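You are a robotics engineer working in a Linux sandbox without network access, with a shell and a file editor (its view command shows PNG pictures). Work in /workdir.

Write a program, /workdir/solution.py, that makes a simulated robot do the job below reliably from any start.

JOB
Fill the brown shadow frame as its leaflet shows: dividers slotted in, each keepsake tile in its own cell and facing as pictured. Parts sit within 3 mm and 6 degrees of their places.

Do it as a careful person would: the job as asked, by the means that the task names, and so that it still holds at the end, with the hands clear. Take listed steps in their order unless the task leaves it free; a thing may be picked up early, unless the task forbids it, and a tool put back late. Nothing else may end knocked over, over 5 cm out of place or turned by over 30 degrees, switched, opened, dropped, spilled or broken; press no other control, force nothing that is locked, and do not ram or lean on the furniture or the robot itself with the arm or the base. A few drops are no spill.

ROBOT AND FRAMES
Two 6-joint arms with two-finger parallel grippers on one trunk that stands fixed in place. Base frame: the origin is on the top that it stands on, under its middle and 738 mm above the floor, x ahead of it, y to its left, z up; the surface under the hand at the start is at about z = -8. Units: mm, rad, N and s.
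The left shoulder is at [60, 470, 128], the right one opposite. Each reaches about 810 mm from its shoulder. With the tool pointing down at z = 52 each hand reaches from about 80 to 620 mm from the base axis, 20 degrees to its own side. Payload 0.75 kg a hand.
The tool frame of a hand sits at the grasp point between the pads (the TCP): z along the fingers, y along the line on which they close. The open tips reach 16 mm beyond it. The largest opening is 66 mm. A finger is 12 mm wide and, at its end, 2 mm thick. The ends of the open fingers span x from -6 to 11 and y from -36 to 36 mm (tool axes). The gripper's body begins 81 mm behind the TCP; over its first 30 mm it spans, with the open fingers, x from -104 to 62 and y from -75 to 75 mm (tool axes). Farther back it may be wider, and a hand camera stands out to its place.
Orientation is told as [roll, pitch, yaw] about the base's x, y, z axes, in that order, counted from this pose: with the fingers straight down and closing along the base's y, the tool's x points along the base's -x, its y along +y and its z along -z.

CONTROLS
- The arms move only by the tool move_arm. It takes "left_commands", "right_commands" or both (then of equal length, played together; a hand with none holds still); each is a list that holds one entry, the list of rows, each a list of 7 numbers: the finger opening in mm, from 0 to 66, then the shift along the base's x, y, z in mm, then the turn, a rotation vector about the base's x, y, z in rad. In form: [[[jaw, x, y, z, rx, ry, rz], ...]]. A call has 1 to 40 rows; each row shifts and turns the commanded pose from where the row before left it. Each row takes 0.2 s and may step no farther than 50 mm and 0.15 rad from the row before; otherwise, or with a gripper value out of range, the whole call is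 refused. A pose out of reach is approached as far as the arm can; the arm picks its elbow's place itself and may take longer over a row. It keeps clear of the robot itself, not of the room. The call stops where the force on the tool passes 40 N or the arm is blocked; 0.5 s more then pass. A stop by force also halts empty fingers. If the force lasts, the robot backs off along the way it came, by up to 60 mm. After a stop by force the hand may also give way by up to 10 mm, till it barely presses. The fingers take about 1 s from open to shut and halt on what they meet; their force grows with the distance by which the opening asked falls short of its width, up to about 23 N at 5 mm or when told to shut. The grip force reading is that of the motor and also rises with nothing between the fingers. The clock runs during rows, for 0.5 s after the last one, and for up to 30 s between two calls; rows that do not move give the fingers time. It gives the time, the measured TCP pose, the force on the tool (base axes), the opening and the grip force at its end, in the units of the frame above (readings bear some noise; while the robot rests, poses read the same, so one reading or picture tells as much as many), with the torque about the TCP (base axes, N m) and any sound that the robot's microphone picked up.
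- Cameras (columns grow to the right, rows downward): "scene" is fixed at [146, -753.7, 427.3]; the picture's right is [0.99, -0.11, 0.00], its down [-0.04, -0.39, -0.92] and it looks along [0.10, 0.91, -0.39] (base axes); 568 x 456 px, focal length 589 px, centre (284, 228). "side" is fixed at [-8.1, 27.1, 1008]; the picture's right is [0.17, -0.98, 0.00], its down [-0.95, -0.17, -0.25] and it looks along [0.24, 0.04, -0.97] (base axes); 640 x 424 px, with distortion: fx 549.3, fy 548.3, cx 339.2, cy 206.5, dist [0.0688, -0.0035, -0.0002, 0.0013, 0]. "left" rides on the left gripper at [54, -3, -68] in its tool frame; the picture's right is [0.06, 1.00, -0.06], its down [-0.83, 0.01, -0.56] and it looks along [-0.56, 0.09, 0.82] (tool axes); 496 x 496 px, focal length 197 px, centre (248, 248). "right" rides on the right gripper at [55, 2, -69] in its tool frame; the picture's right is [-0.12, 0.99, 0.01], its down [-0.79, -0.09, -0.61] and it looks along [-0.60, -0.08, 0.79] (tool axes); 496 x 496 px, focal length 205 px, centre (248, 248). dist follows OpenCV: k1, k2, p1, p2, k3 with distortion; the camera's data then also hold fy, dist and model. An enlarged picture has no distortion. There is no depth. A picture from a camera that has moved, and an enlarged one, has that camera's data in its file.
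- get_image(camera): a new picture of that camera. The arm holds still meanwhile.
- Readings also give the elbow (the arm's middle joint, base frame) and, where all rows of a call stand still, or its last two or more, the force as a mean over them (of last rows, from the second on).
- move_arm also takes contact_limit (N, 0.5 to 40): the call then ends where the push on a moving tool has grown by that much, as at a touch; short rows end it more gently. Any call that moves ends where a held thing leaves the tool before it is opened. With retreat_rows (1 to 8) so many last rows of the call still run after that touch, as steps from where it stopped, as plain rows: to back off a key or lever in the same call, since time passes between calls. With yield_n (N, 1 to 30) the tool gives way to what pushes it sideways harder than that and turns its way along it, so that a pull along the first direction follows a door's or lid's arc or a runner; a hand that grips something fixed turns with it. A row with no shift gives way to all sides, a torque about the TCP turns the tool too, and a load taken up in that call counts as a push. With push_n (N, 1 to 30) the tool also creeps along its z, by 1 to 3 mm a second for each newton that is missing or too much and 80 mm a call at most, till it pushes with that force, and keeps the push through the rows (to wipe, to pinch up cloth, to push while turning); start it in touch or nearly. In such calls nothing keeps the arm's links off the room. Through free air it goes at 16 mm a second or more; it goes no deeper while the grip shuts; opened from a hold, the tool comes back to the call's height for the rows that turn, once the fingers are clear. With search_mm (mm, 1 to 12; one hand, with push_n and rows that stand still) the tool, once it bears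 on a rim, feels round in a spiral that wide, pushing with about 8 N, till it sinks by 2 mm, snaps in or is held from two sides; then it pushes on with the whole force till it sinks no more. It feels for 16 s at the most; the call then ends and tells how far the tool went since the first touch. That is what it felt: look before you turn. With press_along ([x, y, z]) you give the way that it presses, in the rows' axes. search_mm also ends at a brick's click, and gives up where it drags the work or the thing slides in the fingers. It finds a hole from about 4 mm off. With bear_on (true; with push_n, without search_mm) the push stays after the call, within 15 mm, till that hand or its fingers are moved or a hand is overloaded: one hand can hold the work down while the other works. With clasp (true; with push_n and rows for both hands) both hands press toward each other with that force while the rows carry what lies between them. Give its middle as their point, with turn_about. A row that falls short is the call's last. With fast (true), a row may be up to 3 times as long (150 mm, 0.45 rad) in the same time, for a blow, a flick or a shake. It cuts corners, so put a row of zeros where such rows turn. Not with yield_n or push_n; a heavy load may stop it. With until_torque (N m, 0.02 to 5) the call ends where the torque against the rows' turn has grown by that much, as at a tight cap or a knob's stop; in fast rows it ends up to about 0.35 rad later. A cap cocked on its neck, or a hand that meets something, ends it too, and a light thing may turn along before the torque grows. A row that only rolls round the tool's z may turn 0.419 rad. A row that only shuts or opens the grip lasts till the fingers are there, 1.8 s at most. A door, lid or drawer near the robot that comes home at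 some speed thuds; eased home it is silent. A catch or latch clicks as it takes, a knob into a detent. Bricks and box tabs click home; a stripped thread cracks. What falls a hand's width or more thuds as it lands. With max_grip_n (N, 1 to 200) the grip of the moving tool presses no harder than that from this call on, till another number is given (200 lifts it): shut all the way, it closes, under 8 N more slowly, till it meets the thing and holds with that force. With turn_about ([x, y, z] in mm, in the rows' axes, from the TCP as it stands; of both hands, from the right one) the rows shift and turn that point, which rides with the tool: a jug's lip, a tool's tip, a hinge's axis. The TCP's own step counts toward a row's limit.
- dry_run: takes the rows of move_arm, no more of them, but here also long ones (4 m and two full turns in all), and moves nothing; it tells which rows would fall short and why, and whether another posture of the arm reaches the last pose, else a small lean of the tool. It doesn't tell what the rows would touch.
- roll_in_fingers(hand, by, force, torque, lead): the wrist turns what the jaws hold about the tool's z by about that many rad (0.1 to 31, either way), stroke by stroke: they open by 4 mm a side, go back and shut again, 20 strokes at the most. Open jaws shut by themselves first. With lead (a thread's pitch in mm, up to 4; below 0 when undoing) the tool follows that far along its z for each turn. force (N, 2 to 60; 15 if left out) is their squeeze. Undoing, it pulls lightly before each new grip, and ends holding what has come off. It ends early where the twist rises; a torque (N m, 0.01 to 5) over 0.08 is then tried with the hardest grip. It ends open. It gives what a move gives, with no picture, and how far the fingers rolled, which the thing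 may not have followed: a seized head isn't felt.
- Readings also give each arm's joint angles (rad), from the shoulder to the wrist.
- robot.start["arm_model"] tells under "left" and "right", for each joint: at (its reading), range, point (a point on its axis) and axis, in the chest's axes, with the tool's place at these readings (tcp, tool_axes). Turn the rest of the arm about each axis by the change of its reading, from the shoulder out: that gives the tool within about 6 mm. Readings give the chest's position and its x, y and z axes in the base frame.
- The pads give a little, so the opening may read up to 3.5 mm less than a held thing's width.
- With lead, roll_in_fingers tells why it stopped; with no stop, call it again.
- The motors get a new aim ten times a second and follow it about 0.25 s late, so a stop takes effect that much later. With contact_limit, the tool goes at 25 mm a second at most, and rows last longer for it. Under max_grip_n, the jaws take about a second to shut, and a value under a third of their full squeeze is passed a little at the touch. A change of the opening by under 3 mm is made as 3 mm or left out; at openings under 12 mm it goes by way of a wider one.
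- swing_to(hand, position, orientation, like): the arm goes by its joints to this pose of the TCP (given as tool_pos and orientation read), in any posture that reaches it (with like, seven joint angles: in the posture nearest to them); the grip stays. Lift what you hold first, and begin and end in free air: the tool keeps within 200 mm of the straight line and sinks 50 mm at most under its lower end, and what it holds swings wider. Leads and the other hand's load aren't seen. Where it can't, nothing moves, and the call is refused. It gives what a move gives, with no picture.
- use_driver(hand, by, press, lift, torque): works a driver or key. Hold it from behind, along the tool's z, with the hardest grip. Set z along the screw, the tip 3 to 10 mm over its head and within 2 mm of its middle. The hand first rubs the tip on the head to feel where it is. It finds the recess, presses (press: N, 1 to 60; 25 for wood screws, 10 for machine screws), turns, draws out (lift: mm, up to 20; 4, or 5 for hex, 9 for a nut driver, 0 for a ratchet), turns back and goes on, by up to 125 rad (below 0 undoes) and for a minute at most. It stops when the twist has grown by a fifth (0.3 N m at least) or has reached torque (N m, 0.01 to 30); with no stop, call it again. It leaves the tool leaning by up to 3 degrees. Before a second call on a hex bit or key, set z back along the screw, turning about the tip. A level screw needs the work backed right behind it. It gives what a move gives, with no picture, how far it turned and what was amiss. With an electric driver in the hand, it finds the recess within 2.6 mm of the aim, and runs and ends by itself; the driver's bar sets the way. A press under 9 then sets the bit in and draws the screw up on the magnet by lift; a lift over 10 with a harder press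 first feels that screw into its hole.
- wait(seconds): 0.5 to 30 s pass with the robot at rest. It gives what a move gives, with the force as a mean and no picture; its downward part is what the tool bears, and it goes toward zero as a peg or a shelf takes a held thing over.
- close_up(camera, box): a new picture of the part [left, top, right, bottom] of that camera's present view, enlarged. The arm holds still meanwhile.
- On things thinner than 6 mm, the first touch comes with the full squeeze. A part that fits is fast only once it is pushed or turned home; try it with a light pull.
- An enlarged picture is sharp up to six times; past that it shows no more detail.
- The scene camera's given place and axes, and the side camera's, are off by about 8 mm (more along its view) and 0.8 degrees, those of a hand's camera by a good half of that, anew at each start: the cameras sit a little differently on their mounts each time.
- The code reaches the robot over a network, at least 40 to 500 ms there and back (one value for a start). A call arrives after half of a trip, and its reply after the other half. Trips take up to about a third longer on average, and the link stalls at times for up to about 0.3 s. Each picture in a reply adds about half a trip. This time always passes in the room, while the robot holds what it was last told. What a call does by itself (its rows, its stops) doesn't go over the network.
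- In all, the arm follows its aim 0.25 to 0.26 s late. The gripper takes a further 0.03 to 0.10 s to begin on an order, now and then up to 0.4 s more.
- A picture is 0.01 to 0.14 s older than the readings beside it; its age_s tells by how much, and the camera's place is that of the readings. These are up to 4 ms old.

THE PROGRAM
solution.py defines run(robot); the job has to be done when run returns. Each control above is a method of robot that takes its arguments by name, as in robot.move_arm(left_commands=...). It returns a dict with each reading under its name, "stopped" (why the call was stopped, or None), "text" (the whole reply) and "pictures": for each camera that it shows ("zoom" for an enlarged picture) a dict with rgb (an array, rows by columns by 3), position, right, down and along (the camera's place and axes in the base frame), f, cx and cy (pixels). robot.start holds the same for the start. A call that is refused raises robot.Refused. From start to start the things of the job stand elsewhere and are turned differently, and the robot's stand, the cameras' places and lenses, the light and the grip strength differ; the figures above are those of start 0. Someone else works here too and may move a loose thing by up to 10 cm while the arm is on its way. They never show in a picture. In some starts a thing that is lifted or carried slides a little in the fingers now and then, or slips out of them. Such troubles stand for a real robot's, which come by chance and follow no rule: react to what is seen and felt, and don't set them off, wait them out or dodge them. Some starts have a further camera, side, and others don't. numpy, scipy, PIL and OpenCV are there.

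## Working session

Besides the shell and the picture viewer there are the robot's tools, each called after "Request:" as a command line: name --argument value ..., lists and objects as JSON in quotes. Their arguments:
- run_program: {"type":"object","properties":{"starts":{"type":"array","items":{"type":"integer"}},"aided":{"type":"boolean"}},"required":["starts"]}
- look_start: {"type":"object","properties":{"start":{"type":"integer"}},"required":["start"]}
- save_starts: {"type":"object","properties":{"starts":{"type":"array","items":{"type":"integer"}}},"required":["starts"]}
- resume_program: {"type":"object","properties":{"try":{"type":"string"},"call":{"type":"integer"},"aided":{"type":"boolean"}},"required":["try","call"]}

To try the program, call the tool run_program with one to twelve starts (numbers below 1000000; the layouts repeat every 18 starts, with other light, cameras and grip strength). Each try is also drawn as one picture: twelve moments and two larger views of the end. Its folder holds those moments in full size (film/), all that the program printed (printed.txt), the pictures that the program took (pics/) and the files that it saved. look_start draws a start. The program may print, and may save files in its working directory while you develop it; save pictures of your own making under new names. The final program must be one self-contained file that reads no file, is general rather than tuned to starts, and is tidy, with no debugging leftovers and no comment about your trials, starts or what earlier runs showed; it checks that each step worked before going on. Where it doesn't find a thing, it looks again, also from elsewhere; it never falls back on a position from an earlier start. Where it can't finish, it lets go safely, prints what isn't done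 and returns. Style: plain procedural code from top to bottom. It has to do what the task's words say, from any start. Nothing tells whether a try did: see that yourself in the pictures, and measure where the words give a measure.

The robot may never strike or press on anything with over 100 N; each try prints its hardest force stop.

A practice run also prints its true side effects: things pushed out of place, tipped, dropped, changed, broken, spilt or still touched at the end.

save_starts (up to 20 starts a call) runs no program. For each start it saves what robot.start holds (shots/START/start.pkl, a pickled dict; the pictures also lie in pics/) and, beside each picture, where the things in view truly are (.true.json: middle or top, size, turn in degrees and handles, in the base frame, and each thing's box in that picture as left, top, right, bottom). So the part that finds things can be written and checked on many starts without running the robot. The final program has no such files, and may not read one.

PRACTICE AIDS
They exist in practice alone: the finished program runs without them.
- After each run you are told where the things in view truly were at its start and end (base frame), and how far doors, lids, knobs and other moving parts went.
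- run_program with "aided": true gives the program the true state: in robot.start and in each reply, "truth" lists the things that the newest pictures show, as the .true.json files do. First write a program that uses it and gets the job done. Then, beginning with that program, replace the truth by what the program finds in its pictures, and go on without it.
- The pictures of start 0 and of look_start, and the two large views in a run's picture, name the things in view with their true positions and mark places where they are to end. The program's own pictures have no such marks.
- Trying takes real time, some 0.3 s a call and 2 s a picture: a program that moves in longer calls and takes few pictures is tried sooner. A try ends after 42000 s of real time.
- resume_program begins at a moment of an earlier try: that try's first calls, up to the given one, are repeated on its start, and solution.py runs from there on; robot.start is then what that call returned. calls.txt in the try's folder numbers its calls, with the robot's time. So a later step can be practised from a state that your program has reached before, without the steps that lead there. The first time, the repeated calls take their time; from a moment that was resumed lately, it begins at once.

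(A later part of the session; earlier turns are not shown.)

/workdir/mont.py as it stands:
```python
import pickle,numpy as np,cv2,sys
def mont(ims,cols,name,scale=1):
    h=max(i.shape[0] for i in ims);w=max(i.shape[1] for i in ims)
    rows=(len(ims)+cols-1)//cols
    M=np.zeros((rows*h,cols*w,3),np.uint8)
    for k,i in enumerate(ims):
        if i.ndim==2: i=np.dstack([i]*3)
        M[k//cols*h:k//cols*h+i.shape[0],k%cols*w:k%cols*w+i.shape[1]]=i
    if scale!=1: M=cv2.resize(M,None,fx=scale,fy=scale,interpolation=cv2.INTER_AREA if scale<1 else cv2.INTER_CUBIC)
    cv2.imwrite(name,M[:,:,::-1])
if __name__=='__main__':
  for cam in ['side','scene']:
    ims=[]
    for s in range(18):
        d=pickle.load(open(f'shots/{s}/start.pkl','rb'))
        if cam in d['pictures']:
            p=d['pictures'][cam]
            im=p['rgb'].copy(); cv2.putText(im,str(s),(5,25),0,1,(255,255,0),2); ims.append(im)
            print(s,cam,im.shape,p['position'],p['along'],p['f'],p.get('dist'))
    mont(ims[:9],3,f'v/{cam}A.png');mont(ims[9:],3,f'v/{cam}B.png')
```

```bash
cd /workdir && cat src/20_arm.py src/75_handling.py
```

```text
# ---------------------------------------------------------------- arms

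JOINTS = [0, 1, 3, 4, 5, 6]
OPEN, WALL_Y = 66.0, 582.0
SLACK = np.array([0.004, 0.011, 0.008, 0.003, 0.003, 0.006])
STIFFNESS = np.repeat((220e3, 40e3), 3)
# The hand as balls in the tool's frame: x, y, z and radius.
HAND = np.array([(3, 0, 4, 12), (0, 0, -22, 20), (0, 45, -45, 22), (0, -45, -45, 22), (0, 0, -65, 28), (0, 55, -90, 25),
                 (0, -55, -90, 25), (54, 0, -78, 22), (-75, 0, -108, 35), (0, 0, -130, 45), (0, 0, -200, 45)])


def camera_pose(picture):
    axes = np.c_[picture["right"], picture["down"], picture["along"]]
    return pose(Rotation.from_matrix(axes).as_matrix(), picture["position"])


def make_arm(robot, name):
    """All that is known of one arm. "q" are its joints as read, "aim" as commanded; read plus "offset" is true."""
    start = robot.start
    model = start["arm_model"][name]
    chest = pose(Rotation.from_matrix(np.transpose(start["chest axes"])).as_matrix(), start["chest position"])
    home = chest @ pose(Rotation.from_matrix(np.transpose(model["tool_axes"])).as_matrix(), model["tcp"])
    lens = start["pictures"].get(name) or robot.get_image(camera=name)["pictures"][name]
    arm = dict(robot=robot, name=name, side=1 if name == "left" else -1, home=home, lens=lens,
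               zero=np.array(model["at"])[JOINTS], range=np.array(model["range"])[JOINTS],
               points=apply(chest, model["point"])[JOINTS], axes=unit(np.array(model["axis"])[JOINTS] @ chest[:3, :3].T),
               told_mount=inv(home) @ camera_pose(lens), offset=np.zeros(6), jaw=OPEN)
    arm["mount"] = arm["told_mount"]
    take_reading(arm, start)
    reset_aim(arm)
    return arm


def forward(arm, q):
    """The tool's pose at these joint angles, its Jacobian, and the places of the joints."""
    chain = np.eye(4)
    points, axes = np.zeros((2, 6, 3))
    for j, (point, axis) in enumerate(zip(arm["points"], arm["axes"])):
        points[j], axes[j] = apply(chain, point), chain[:3, :3] @ axis
        turn = rot(axis * (q[j] - arm["zero"][j]))
        chain = chain @ pose(turn, point - turn @ point)
    tool = chain @ arm["home"]
    return tool, np.c_[np.cross(axes, tool[:3, 3] - points), axes].T, points


def inverse(arm, goal, q):
    for _ in range(25):
        tool, jacobian, _ = forward(arm, q)
        step = np.linalg.lstsq(jacobian, difference(goal, tool), rcond=None)[0]
        q = q + step * min(1, 0.4 / (np.abs(step).max() + 1e-12))
        if np.abs(step).max() < 1e-6:
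            break
    return q


def elbow_room(arm, q):
    """How far the elbow, swinging round to here, stays from the left base plate's outer side, where a wall may begin."""
    swing = min(q[0], np.pi / 2)
    return WALL_Y - arm["points"][0, 1] - (25 - 300 * np.sin(q[1])) * np.sin(swing) - 25 * abs(np.cos(swing))


def joints_for(arm, goal):
    """The read joint angles that truly bring the tool to a pose, or None where that is not comfortably in reach."""
    out = apply(goal, (0, 0, -200)) - arm["points"][1]
    q = np.array([np.arctan2(out[1], out[0]) * arm["axes"][0, 2], 0.1, 1.6, 0.0, 1.44, 0.0])
    q[5] = wrapped(yaw_of(goal) - yaw_of(forward(arm, q)[0])) * np.sign(forward(arm, q)[1][5, 5])
    q = wrapped(inverse(arm, goal, q))
    reached = np.abs(difference(goal, forward(arm, q)[0])).max() < 1e-3 and q[2] > 0.5 and q[4] > 0.2
    q = q - arm["offset"]
    inside = np.all(q > arm["range"][:, 0] + 0.1) and np.all(q < arm["range"][:, 1] - 0.1)
    return q if reached and inside and elbow_room(arm, q) > 0 else None


def tool_pose(arm):
    return forward(arm, arm["q"] + arm["offset"])[0]


def balls(arm, q):
    """The hand and the links as balls in the base frame."""
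    tool, _, joints = forward(arm, q + arm["offset"])
    links = np.linspace(joints[[1, 2]], joints[[2, 4]], 7).reshape(-1, 3)
    return np.vstack([np.c_[apply(tool, HAND[:, :3]), HAND[:, 3]], np.c_[links, np.full(len(links), 45)]])


def take_reading(arm, reply):
    name = arm["name"]
    turn = Rotation.from_euler("xyz", reply[name + "_orientation"]).as_matrix() @ DOWN
    arm["q"] = inverse(arm, pose(turn, reply[name + "_tool_pos"]), np.array(reply[name + "_joint angles"])[JOINTS])
    arm["opening"] = reply[name + "_opening"]
    arm["force"], arm["torque"] = np.array(reply[name + "_force"]), 1000 * np.array(reply[name + "_torque"])


def reset_aim(arm):
    """Count further rows from where the arm now stands, as the robot does after a stop."""
    arm.update(aim=arm["q"], command=forward(arm, arm["q"])[0], sag=np.zeros(6))


def rows_through(arm, aims):
    """The rows that lead through these joint angles, and the pose they end at. The robot rounds rows, so this does too."""
    rows, command = [], arm["command"]
    for q in aims:
        step = difference(forward(arm, q)[0], command)
        step /= max(1, norm(step[:3]) / 49, norm(step[3:]) / 0.148)
        step = np.r_[step[:3].round(1), step[3:].round(4)]
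        rows.append([float(arm["jaw"])] + step.tolist())
        command = nudged(command, step, command[:3, 3])
    return {arm["name"] + "_commands": [rows]}, command


def send(arm, aims, **options):
    """Command a list of joint angles. Tells whether all of them were played."""
    for first in range(0, len(aims), 40):
        part = aims[first:first + 40]
        rows, command = rows_through(arm, part)
        if np.abs(part[-1] - arm["aim"]).max() > 0.15 and "would fall short" in arm["robot"].dry_run(**rows)["text"]:
            log("DRY", arm["robot"].dry_run(**rows)["text"][:300])  # DEV
            reset_aim(arm)
            return False
        reply = arm["robot"].move_arm(**rows, **options)
        for each in (arm, arm["other"]):
            take_reading(each, reply)
        arm["aim"], arm["command"] = part[-1], command
        if "heard" in reply["text"]: log("HEARD", reply["text"].split("heard")[1][:60])  # DEV
        if reply["stopped"] or "out of reach" in reply["text"]:
            log("STOP", reply["stopped"], [l for l in reply["text"].split("\n") if "out of reach" in l])  # DEV
            for each in (arm, arm["other"]):
                reset_aim(each)
            return False
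    return True


def line_of_joints(arm, q_from, q_to, pace):
    """Joint angles, one set a row, that carry the tool along a straight line and ease in and out."""
    a, b = (forward(arm, q + arm["offset"])[0] for q in (q_from, q_to))
    marks = [forward(arm, q)[0] for q in np.linspace(q_from, q_to, 9)]
    turn = 8 * max(norm(difference(v, u)[3:]) for u, v in zip(marks, marks[1:]))
    speeds = np.r_[0.4, np.ones(int(max(norm(b[:3, 3] - a[:3, 3]) / pace, turn / 0.12))), 0.6, 0.3, 0.1]
    line = []
    for part in np.cumsum(speeds) / speeds.sum():
        q = q_from + (q_to - q_from) * part + arm["offset"]
        goal = pose(forward(arm, q)[0][:3, :3], a[:3, 3] + (b[:3, 3] - a[:3, 3]) * part)
        line.append(inverse(arm, goal, q) - arm["offset"])
    return line


def aims_along(arm, q_to, pace):
    """Aims for a straight way: each joint is led by its sag, and by its friction's slack in the way that it turns."""
    line = np.array([arm["q"]] + line_of_joints(arm, arm["q"], q_to, pace))
    ways = np.clip((line[1:] - line[np.maximum(np.arange(len(line) - 1) - 3, 0)]) / 0.004, -1, 1)
    return list(line[1:] + arm["sag"] + ways * SLACK), ways[-1]


def glide(arm, goal, pace=30):
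    """Move straight to a pose through free air."""
    q_to = joints_for(arm, goal)
    if q_to is None:
        return False
    aims, ways = aims_along(arm, q_to, pace)
    done = send(arm, aims + aims[-1:])
    arm["sag"] += done * 0.7 * np.abs(ways) * np.clip(q_to - arm["q"], -0.03, 0.03)
    return done


def descent(arm, goal, drop):
    """The joint angles at a pose and a drop above it, and the way that each joint last turns on coming down."""
    q_to, q_up = (inverse(arm, shift(0, 0, z) @ goal, arm["q"] + arm["offset"]) - arm["offset"] for z in (0, drop))
    return q_to, q_up, np.where(q_to - q_up > -2e-4 * drop, 1, -1)


def lower(arm, goal, shake=0.0):
    """Go on down to a pose just below; shake (rad) rocks the arm meanwhile, to work a part loose that sticks."""
    q_to, _, ways = descent(arm, goal, 8)
    count = int(norm(difference(goal, tool_pose(arm))[:3]) / 2.5) + 2
    aims = list(np.linspace(arm["aim"], q_to + arm["sag"] + ways * SLACK, count + 1)[1:])
    for k in range(16 * (shake > 0)):
        rocking = np.sin(k * np.array([0.9, 0, 0, 1.3, 1.7, 0.7])) * (SLACK + shake * np.array([0.5, 0, 0, 0.5, 1.5, 2]))
        aims.append(q_to + arm["sag"] + ways * SLACK * (0, 1, 1, 0, 0, 0) + rocking)
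    return send(arm, aims + [aims[count - 1]])


def settle(arm, goal, points, within, tries):
    """Bring points that ride with the tool to where they are with the tool at its goal, sideways and in height.

    The hand comes down in the same way each time, so that friction leaves the same miss, which is learnt.
    """
    q_to, q_up, ways = descent(arm, goal, 8)
    for n in range(tries):
        rise, _ = aims_along(arm, q_up, 30)
        back = q_up + arm["sag"] - ways * (SLACK + 0.003)
        down = q_up + np.outer((0, 0.3, 0.6, 0.8, 0.93, 1, 1), q_to - q_up) + arm["sag"] + ways * SLACK
        if not send(arm, rise[:-2] + [back, back] + list(down)):
            return False
        miss = np.abs(apply(tool_pose(arm), points) - apply(goal, points))
        STEPS.append((arm["name"], n, q_to - arm["q"], d6(tool_pose(arm), goal), miss.max(0)))  # DEV
        if norm(miss[:, :2], axis=1).max() < within[0] and miss[:, 2].max() < within[1]:
            return True
        arm["sag"] += max(0.35, 0.85 / (n + 1) ** 0.6) * np.clip(q_to - arm["q"], -0.03, 0.03)
    return False


def bear_down(arm, goal, point, force):
    """Go to a pose, and lead each joint by as much as it gives when a point of the hand presses down with this force."""
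    q = inverse(arm, goal, arm["q"] + arm["offset"]) - arm["offset"]
    load = np.r_[0, 0, -force, np.cross(point - goal[:3, 3], (0, 0, -force))]
    return send(arm, [q + arm["sag"] + load @ forward(arm, q)[1] / STIFFNESS] * 3)


def relax(arm):
    """Take the lead out of each joint till the hand bears on nothing, so that it doesn't spring aside when it comes free."""
    lead = -np.r_[arm["force"], arm["torque"]] @ forward(arm, arm["q"])[1] / STIFFNESS
    return send(arm, list(np.linspace(arm["aim"], arm["aim"] - lead, 20)))


def set_jaw(arm, opening, **options):
    arm["jaw"] = float(np.clip(opening, 0, OPEN))
    return send(arm, [arm["aim"]] * 4, **options)
# ---------------------------------------------------------------- picking up and setting down

TILE_GRIP, EDGE_GRIP, FULL_GRIP = 9, 14, 200
PRESS = 20
TIPS = np.array([(PAD_X, -15, TIP_Z), (PAD_X, 15, TIP_Z)])
PADS = shift(PAD_X, 0, 10) @ ON_EDGE


def holds(move):
    return abs(move["arm"]["opening"] - move["shut"]) < (1.2 if move["shut"] < 6 else 5)


def has_snapped(move):
    """Whether a divider that was pinched by its edges has turned upright between the pads."""
    return move["edgewise"] and 0.8 < move["arm"]["opening"] < 4.5


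def held_part(move):
    """The part, at the pose that it now has in the fingers."""
    move["part"]["pose"] = tool_pose(move["arm"]) @ move["held"]
    return move["part"]


def approach(world, move):
    """Look at the part once more from just above it, then lower the open fingers round it. Tells whether that worked."""
    arm, part, grip = move["arm"], move["part"], move["grip"]
    divider, flat, offered = part["kind"] in HALF_LENGTH, move["edgewise"], "meeting" in move
    part["sure"], arm["jaw"] = False, 50.0
    world["tried"].append(part["pose"] @ grip)
    if not travel(world, arm, part["pose"] @ grip @ shift(0, 0, -HOVER - 12 * flat)):
        return False
    move["view"] = look(arm, None if divider else corners(part), 50)
    axes = part["pose"] @ shift(0, 0, DIVIDER_HEIGHT / 2) @ ON_EDGE if flat else part["pose"]
    doubt = (3, 3, 3, 0.06, 0.03, 0.04) if abs(axes[2, 2]) < 0.998 else (3, 3, 1.5, 0.008, 0.008, 0.04)
    reaches = [7, (30, 7)] if divider and not offered else [7]
    found = max((locate([move["view"]], part, others_of(world, part), doubt, reach, 0.04, axes) for reach in reaches), key=evidence)
    log("hover", move["view"]["n"], round(found["score"], 2), found["count"], d6(found["pose"], part["pose"]))  # DEV
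    if found["score"] > (0.45 if divider else 0.55) and found["count"] > 30:
        part["pose"] = found["pose"]
    elif not offered:
        return False
    goal, arm["jaw"] = part["pose"] @ grip, move["opening"]
    upward = np.array([0, 0, 1]) if flat else part["pose"][:3, 2]
    settle(arm, shift(*upward * (GRIP_DEPTH + 6)) @ goal, TIPS, (1.0, 1.5), 7)
    return lower(arm, goal)


def grasp(world, move):
    """Close the fingers on a part. Tells whether they hold it."""
    if not approach(world, move):
        return False
    arm, part, grip = move["arm"], move["part"], move["grip"]
    divider, flat, goal = part["kind"] in HALF_LENGTH, move["edgewise"], part["pose"] @ grip
    if flat:
        log("  pressing", arm["force"], difference(tool_pose(arm), goal)[:3])  # DEV
        relax(arm)
        log("  pressing", arm["force"], difference(tool_pose(arm), goal)[:3])  # DEV
    elif norm(apply(tool_pose(arm), TIPS) - apply(goal, TIPS), axis=1).max() > 2:
        settle(arm, goal, TIPS, (1.2, 1.2), 3)
    miss = difference(inv(goal) @ tool_pose(arm) @ PADS, PADS)
    set_jaw(arm, 0, max_grip_n=EDGE_GRIP if flat else FULL_GRIP if divider else TILE_GRIP)
    set_jaw(arm, 0)
    move["held"] = inv(grip @ nudged(np.eye(4), miss * (1, 0, 1, 0, 1, 0), PADS[:3, 3]))
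    move.update(shut=max(arm["opening"], move["width"] - 5.5), posture=inv(underside(part)) if flat else np.eye(4))
    log("shut", arm["opening"], round(move["width"], 1), miss)  # DEV
    world["holding"][arm["name"]] = move
    if max(0.8, move["width"] - 5.5) < arm["opening"] < move["width"] + 3 or has_snapped(move):
        return True
    let_go(world, move)
    return False


def let_go(world, move):
    """Open the fingers a little, the less the deeper they reach into a cell, and draw them off the part."""
    arm, spare = move["arm"], 10
    tip = apply(tool_pose(arm), TIPS.mean(0))
    if move["part"]["kind"] in BASE_COLOURS and lies_over(tip, world["frame"], 0):
        spare = np.clip(8 + tip[2] - world["table"] - RIM * world["scale"], 4, 10)
    set_jaw(arm, max(arm["jaw"], move["width"] + spare), max_grip_n=FULL_GRIP)
    world["holding"].pop(arm["name"], None)
    away = -tool_pose(arm)[:3, 2] if move["edgewise"] else (tool_pose(arm) @ inv(move["grip"]))[:3, 2]
    return glide(arm, shift(*HOVER * away) @ tool_pose(arm), 10)


def measure_hold(world, move, views, margin):
    """Measure the part in the fingers. Its old pose stays unless a new one fits better by the margin."""
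    part, tool = held_part(move), tool_pose(move["arm"])
    others = others_of(world, part)
    doubt = (3, 3, 0.5, 0.008, 0.008, 0.08) if move["width"] < 6 else (3, 2, 1.5, 0.2 if move["edgewise"] else 0.02, 0.06, 0.06)
    kept = fit(views, part, others, np.full(6, 1e-5), 1.0)
    found = locate(views, part, others, doubt, 7, 0.2, tool @ PADS)
    if part["kind"] in BASE_COLOURS:
        slips = [spin(0, 0, turn) for turn in (-0.35, 0.35) if found["score"] < 0.65]
    else:
        slips = [shift(x, 0, 0) for x in (-28, -14, 14, 28) if found["score"] < 0.5 and len(views) > 1]
    for slip in slips:
        slipped = dict(part, pose=tool @ PADS @ slip @ inv(PADS) @ move["held"])
        found = max(found, locate(views, slipped, others, doubt, 7, 0.15, tool @ PADS), key=lambda fitted: fitted["score"])
    log("    hold", views[0]["n"], np.array([kept["score"], found["score"]]), found["count"], d6(found["pose"], part["pose"]))  # DEV
    if found["score"] > max(kept["score"] + margin, 0.3):
        move["held"] = inv(tool) @ found["pose"]
    return held_part(move)


def lift(world, move):
    """Grip a part and lift it. Tells whether it came along."""
    arm = move["arm"]
    log("== pick", move["part"]["kind"], arm["name"], round(move["cost"], 1), d6(move["grip"] @ pose(DOWN, 0)))  # DEV
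    if not grasp(world, move):
        return False
    move["stood"], above = dict(move["part"]), raised(arm, tool_pose(arm), tool_pose(arm)[2, 3] + HOVER)
    return glide(arm, above, 10) and holds(move)


def stays_behind(world, move, base):
    """Whether the stand or the frame is still seen on the table now that a divider has been lifted off it."""
    others = [thing for thing in others_of(world, base) if thing is not move["part"]]
    before, after = (locate([view], base, others + [divider], ON_TABLE, 12, 0.08)["score"]
                     for view, divider in ((move["view"], move["stood"]), (look(move["arm"]), move["part"])))
    log("  stays?", base["kind"], round(before, 2), round(after, 2))  # DEV
    return after >= 0.6 * before


def pick(world, move):
    """Lift a part and see that it came alone and how it hangs. A divider that brings its base along is put back."""
    arm, part = move["arm"], move["part"]
    if not (park(world, arm["other"]) and lift(world, move)):
        return False
    held_part(move)
    bases = [base for base in (world["stand"], world["frame"]) if lies_over(middle_of(move["stood"]), base, 0)]
    if part["kind"] in BASE_COLOURS:
        measure_hold(world, move, [look(arm, corners(part), 70)], 0)
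    elif not all(stays_behind(world, move, base) for base in bases):
        world["stuck"].append(move["stood"])
        lower(arm, move["stood"]["pose"] @ inv(move["held"]))
        held_part(move)
        let_go(world, move)
        return False
    return True


def set_down(world, move, places):
    """Put the held part in the first of these places that suits the arm, and let go of it."""
    arm = move["arm"]
    for goal in (place @ inv(move["held"]) for place in places):
        if not holds(move):
            break
        if pose_cost(world, arm, move["part"], goal, move["width"]) < 30 and travel(world, arm, shift(0, 0, 25) @ goal):
            settle(arm, shift(0, 0, 10) @ goal, TIPS, (2, 1.5), 4)
            lower(arm, shift(0, 0, -2) @ goal)
            break
    held_part(move)
    log("set down", holds(move), move["part"]["pose"][:3, 3])  # DEV
    let_go(world, move)


def relay(world, options, seats, limit):
    """Move a part to a place from which an arm can bring it to its seat at a cost under the limit. Tells whether there is one."""
    if not options:
        return False
    part = min(options, key=lambda option: option["cost"])["part"]
    without = dict(world, loose=[thing for thing in world["loose"] if thing is not part])
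    places = free_places(world, part)
    for place in places[:90:3] + places[90::11]:
        move = best_move(world, [option for option in options if option["part"] is part], [place])
        onward = move and move["cost"] < 12 and best_move(without, grip_options(without, dict(part, pose=place)), seats)
        if onward and onward["cost"] < limit:
            if pick(world, move):
                set_down(world, move, [place] + places)
            return True
    return False


def hand_over(world, giving, taking):
    """Pass a divider from hand to hand. Tells whether the second hand has it."""
    giver, taker, part = giving["arm"], taking["arm"], giving["part"]
    if not (park(world, taker) and travel(world, giver, taking["meeting"] @ giving["grip"]) and holds(giving)):
        return False
    measure_hold(world, giving, [look(giver, corners(held_part(giving)))], 0)
    view = visit(world, corners(part), (-90, 110 * taker["side"], 230), arms=[taker], alone=False)
    if view:
        axes = part["pose"] @ shift(0, 0, DIVIDER_HEIGHT / 2)
        seen = locate([view], part, others_of(world, part), (4, 4, 4, 0.05, 0.05, 0.03), 12, 0.05, axes)
        log("  offered", view["n"], round(seen["score"], 2), seen["count"], d6(seen["pose"], part["pose"]))  # DEV
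        part["pose"] = seen["pose"] if seen["score"] > 0.4 else part["pose"]
    if not (holds(giving) and grasp(dict(world, gap=-10), taking)):
        glide(taker, tool_pose(taker) @ shift(0, 0, -HOVER))
        return False
    let_go(world, giving)
    glide(giver, tool_pose(giver) @ shift(0, 0, -50))
    return park(world, giver) and holds(taking)


def loosen(world, move):
    """Push a jammed divider along its length with one finger, while the other one holds the stand still."""
    arm, part, force = move["arm"], move["part"], 0
    log("== pick stroke", arm["name"], round(move["cost"], 1), move["anchor"], len(move["steps"]))  # DEV
    if not (park(world, arm["other"]) and approach(world, move)):
        return
    anchor, world["stuck"] = apply(part["pose"], move["anchor"]), []
    for grip, arm["jaw"] in 3 * move["steps"][:1] + move["steps"]:
        force += 0.4 * (PRESS - arm["force"][2])
        if not bear_down(arm, part["pose"] @ grip, anchor, force):
            break
        log("  stroke", round(force), arm["force"], round(arm["jaw"]), arm["opening"], d6(tool_pose(arm), part["pose"] @ grip), TR(arm))  # DEV
    else:
        if arm["opening"] > arm["jaw"] + 0.5:
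            set_jaw(arm, arm["jaw"] - 3)
    log("  stroke end", arm["force"], arm["opening"], TR(arm))  # DEV
    relax(arm)
    log("  eased", arm["force"], d6(tool_pose(arm), part["pose"] @ grip), TR(arm))  # DEV
    arm["jaw"] += 4
    glide(arm, shift(0, 0, HOVER) @ tool_pose(arm), 6)
    log("  up", TR(arm))  # DEV
```

```bash
cd /workdir && cat dev/sub.py dev/g2.py dev/load.py; ls runs | tail -30; ls runs/059_start142/pics | tail -12; cat runs/059_start142/printed.txt
```

```text
def sub(f,a,b):
    f='/workdir/src/'+[x for x in __import__('os').listdir('/workdir/src') if x.startswith(str(f))][0] if isinstance(f,int) else f
    s=open(f).read();assert s.count(a)==1,(f,a,s.count(a));open(f,'w').write(s.replace(a,b,1))
def between(f,a,b,new):
    f='/workdir/src/'+[x for x in __import__('os').listdir('/workdir/src') if x.startswith(str(f))][0]
    s=open(f).read();i=s.index(a);j=s.index(b,i) if b else len(s);open(f,'w').write(s[:i]+new+s[j:])
import sys,glob,cv2,numpy as np
run,size,cols=sys.argv[1],int(sys.argv[2]),int(sys.argv[3]);N=[n for a in sys.argv[4:] for n in (range(int(a.split('-')[0]),int(a.split('-')[-1])+1))]
F=sorted([f for f in glob.glob(f'runs/{run}/pics/*.png') if '/000_' not in f],key=lambda f:int(f.split('/')[-1].split('_')[0]))
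T=[]
for n in N:
    if n>len(F): break
    t=cv2.resize(cv2.imread(F[n-1]),(size,size),interpolation=cv2.INTER_AREA);cv2.putText(t,str(n),(2,size-4),0,.45,(0,255,255),1);T.append(t)
T+=[T[0]*0]*(-len(T)%cols);print(len(F))
cv2.imwrite('v/m.png',np.vstack([np.hstack(T[i:i+cols]) for i in range(0,len(T),cols)]))
import glob,sys
sys.path[:0]=['/workdir','/workdir/dev']
from mont import mont
for f in sorted(glob.glob('/workdir/src/*.py')):
    exec(compile(open(f).read(),f,'exec'))
    if '10_' in f: exec(open('/workdir/dev/head.py').read())
def log(*a): print(*a)
def shapefit(groups,maker,par,sps=(8,5,3,2,1.2,.8),doubt=(5,5,5,.1,.1,.1)):
    names=list(par)
    E=lambda sh:np.vstack([p['edges'] for p in sh])[:,:3]
    for sp in sps:
        H=np.eye(len(names))*sp*sp*2;b=np.zeros(len(names));rs=[]
        sh=maker(**par);P0=E(sh);dP=[(E(maker(**{**par,k:par[k]+1e-6}))-P0)/1e-6 for k in names]
        for vs,th,others in groups:
            th['shape']=sh;th.update(fit(vs,th,others,doubt,sp));A=[];B=[];Y=[]
            for v in vs:
                t=edge_terms(v,th,others,sp)
                if not t: continue
                P,g,off,q=t;idx=v['kept']
                w=q*np.exp(-.5*(off/sp)**2);ws=w.sum(1);y=(w*off).sum(1)/(ws+1e-9);wt=np.sqrt(ws/(ws+.15));R=th['pose'][:3,:3]
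                A.append(np.c_[g@R,np.cross(P-th['pose'][:3,3],g)@R]*wt[:,None]);Y.append(y*wt)
                B.append(np.stack([((x[idx]@R.T*th['scale'])*g).sum(1) for x in dP],1)*wt[:,None])
            if not A: continue
            A=np.vstack(A+[np.diag(1/np.array(doubt))]);B=np.vstack(B+[np.zeros((6,len(names)))]);Y=np.concatenate(Y+[np.zeros(6)])
            B-=A@np.linalg.lstsq(A,B,rcond=None)[0]
            H+=B.T@B;b+=B.T@Y;rs.append(th['score'])
        x=np.linalg.solve(H,b)
        for k,d in zip(names,x): par[k]+=d
    print(np.round(rs,2),{k:round(float(v),2) for k,v in par.items()})
    return par
KN={'long divider':'long','short divider':'short','thread spool tile':'spool','heart tile':'heart','toy truck tile':'truck','star tile':'star','photo block tile':'photo','divider stand':'stand','shadow frame':'frame','frame leaflet':'leaflet'}
RUNS=sorted(glob.glob('/workdir/runs/019_*')+glob.glob('/workdir/runs/020_*'))
def data(run):
    arms,fr,V,T=pickle.load(open(run+'/log.pkl','rb'))
    def lv(n,cal=True):
        v=load_view(run,n);a=arms[v['arm']]
        if cal: v['pose']=forward(a,v['q']+a['offset'])[0]@a['mount']
        return v
    TT={}
    for t in T: TT.setdefault(KN.get(t['name']),[]).append(t)
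    return arms,fr,{KN.get(k,k):[lv(n) for n in v] for k,v in V.items()},TT,lv
def load_world(run,n):
    f=[f for f in sorted(glob.glob(run+'/worlds/*.pkl')) if int(f[-7:-4])<=n][-1]
    return pickle.load(open(f,'rb'))
class Fake:
    def __init__(s,n): s.start=pickle.load(open(f'/workdir/shots/{n}/start.pkl','rb'))
057_start89
057_start93
057_start95
057_start97
058_start108
058_start109
058_start111
058_start113
058_start114
058_start115
058_start118
058_start119
058_start120
058_start121
058_start122
058_start124
059_start125
059_start127
059_start130
059_start131
059_start132
059_start134
059_start135
059_start138
059_start140
059_start141
059_start142
059_start146
060_start141
060_start142
803_zoom.json
803_zoom.png
806_zoom.json
806_zoom.png
814_zoom.json
814_zoom.png
819_zoom.json
819_zoom.png
824_zoom.json
824_zoom.png
830_zoom.json
830_zoom.png
Not in the frame: long divider, long divider, short divider.
```

```bash
cd /workdir && N=$(ls runs/059_start142/pics/*.png | grep -v /000_ | wc -l); echo $N; python3 dev/g2.py 059_start142 480 2 $((N-3))-$N; tail -30 runs/059_start142/calls.txt | cut -c1-160
```

```text
149
149
743 1397.1 s move_arm
744 1397.1 s close_up
745 1400.6 s move_arm
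746 1402.4 s move_arm
747 1402.4 s close_up
748 1404.5 s move_arm
749 1406.3 s move_arm
750 1407.9 s move_arm
751 1410.1 s move_arm
752 1411.9 s move_arm
753 1411.9 s dry_run
754 1414.7 s move_arm
755 1414.8 s close_up
756 1414.9 s dry_run
757 1418.1 s move_arm
758 1418.2 s dry_run
759 1422.2 s move_arm
760 1422.2 s close_up
761 1424.2 s dry_run
762 1428.3 s move_arm
763 1428.4 s dry_run
764 1431.6 s move_arm
765 1431.7 s close_up
766 1431.8 s dry_run
767 1435.0 s move_arm
768 1435.1 s dry_run
769 1439.2 s move_arm
770 1439.3 s close_up
771 1445.3 s dry_run
772 1449.5 s move_arm
```

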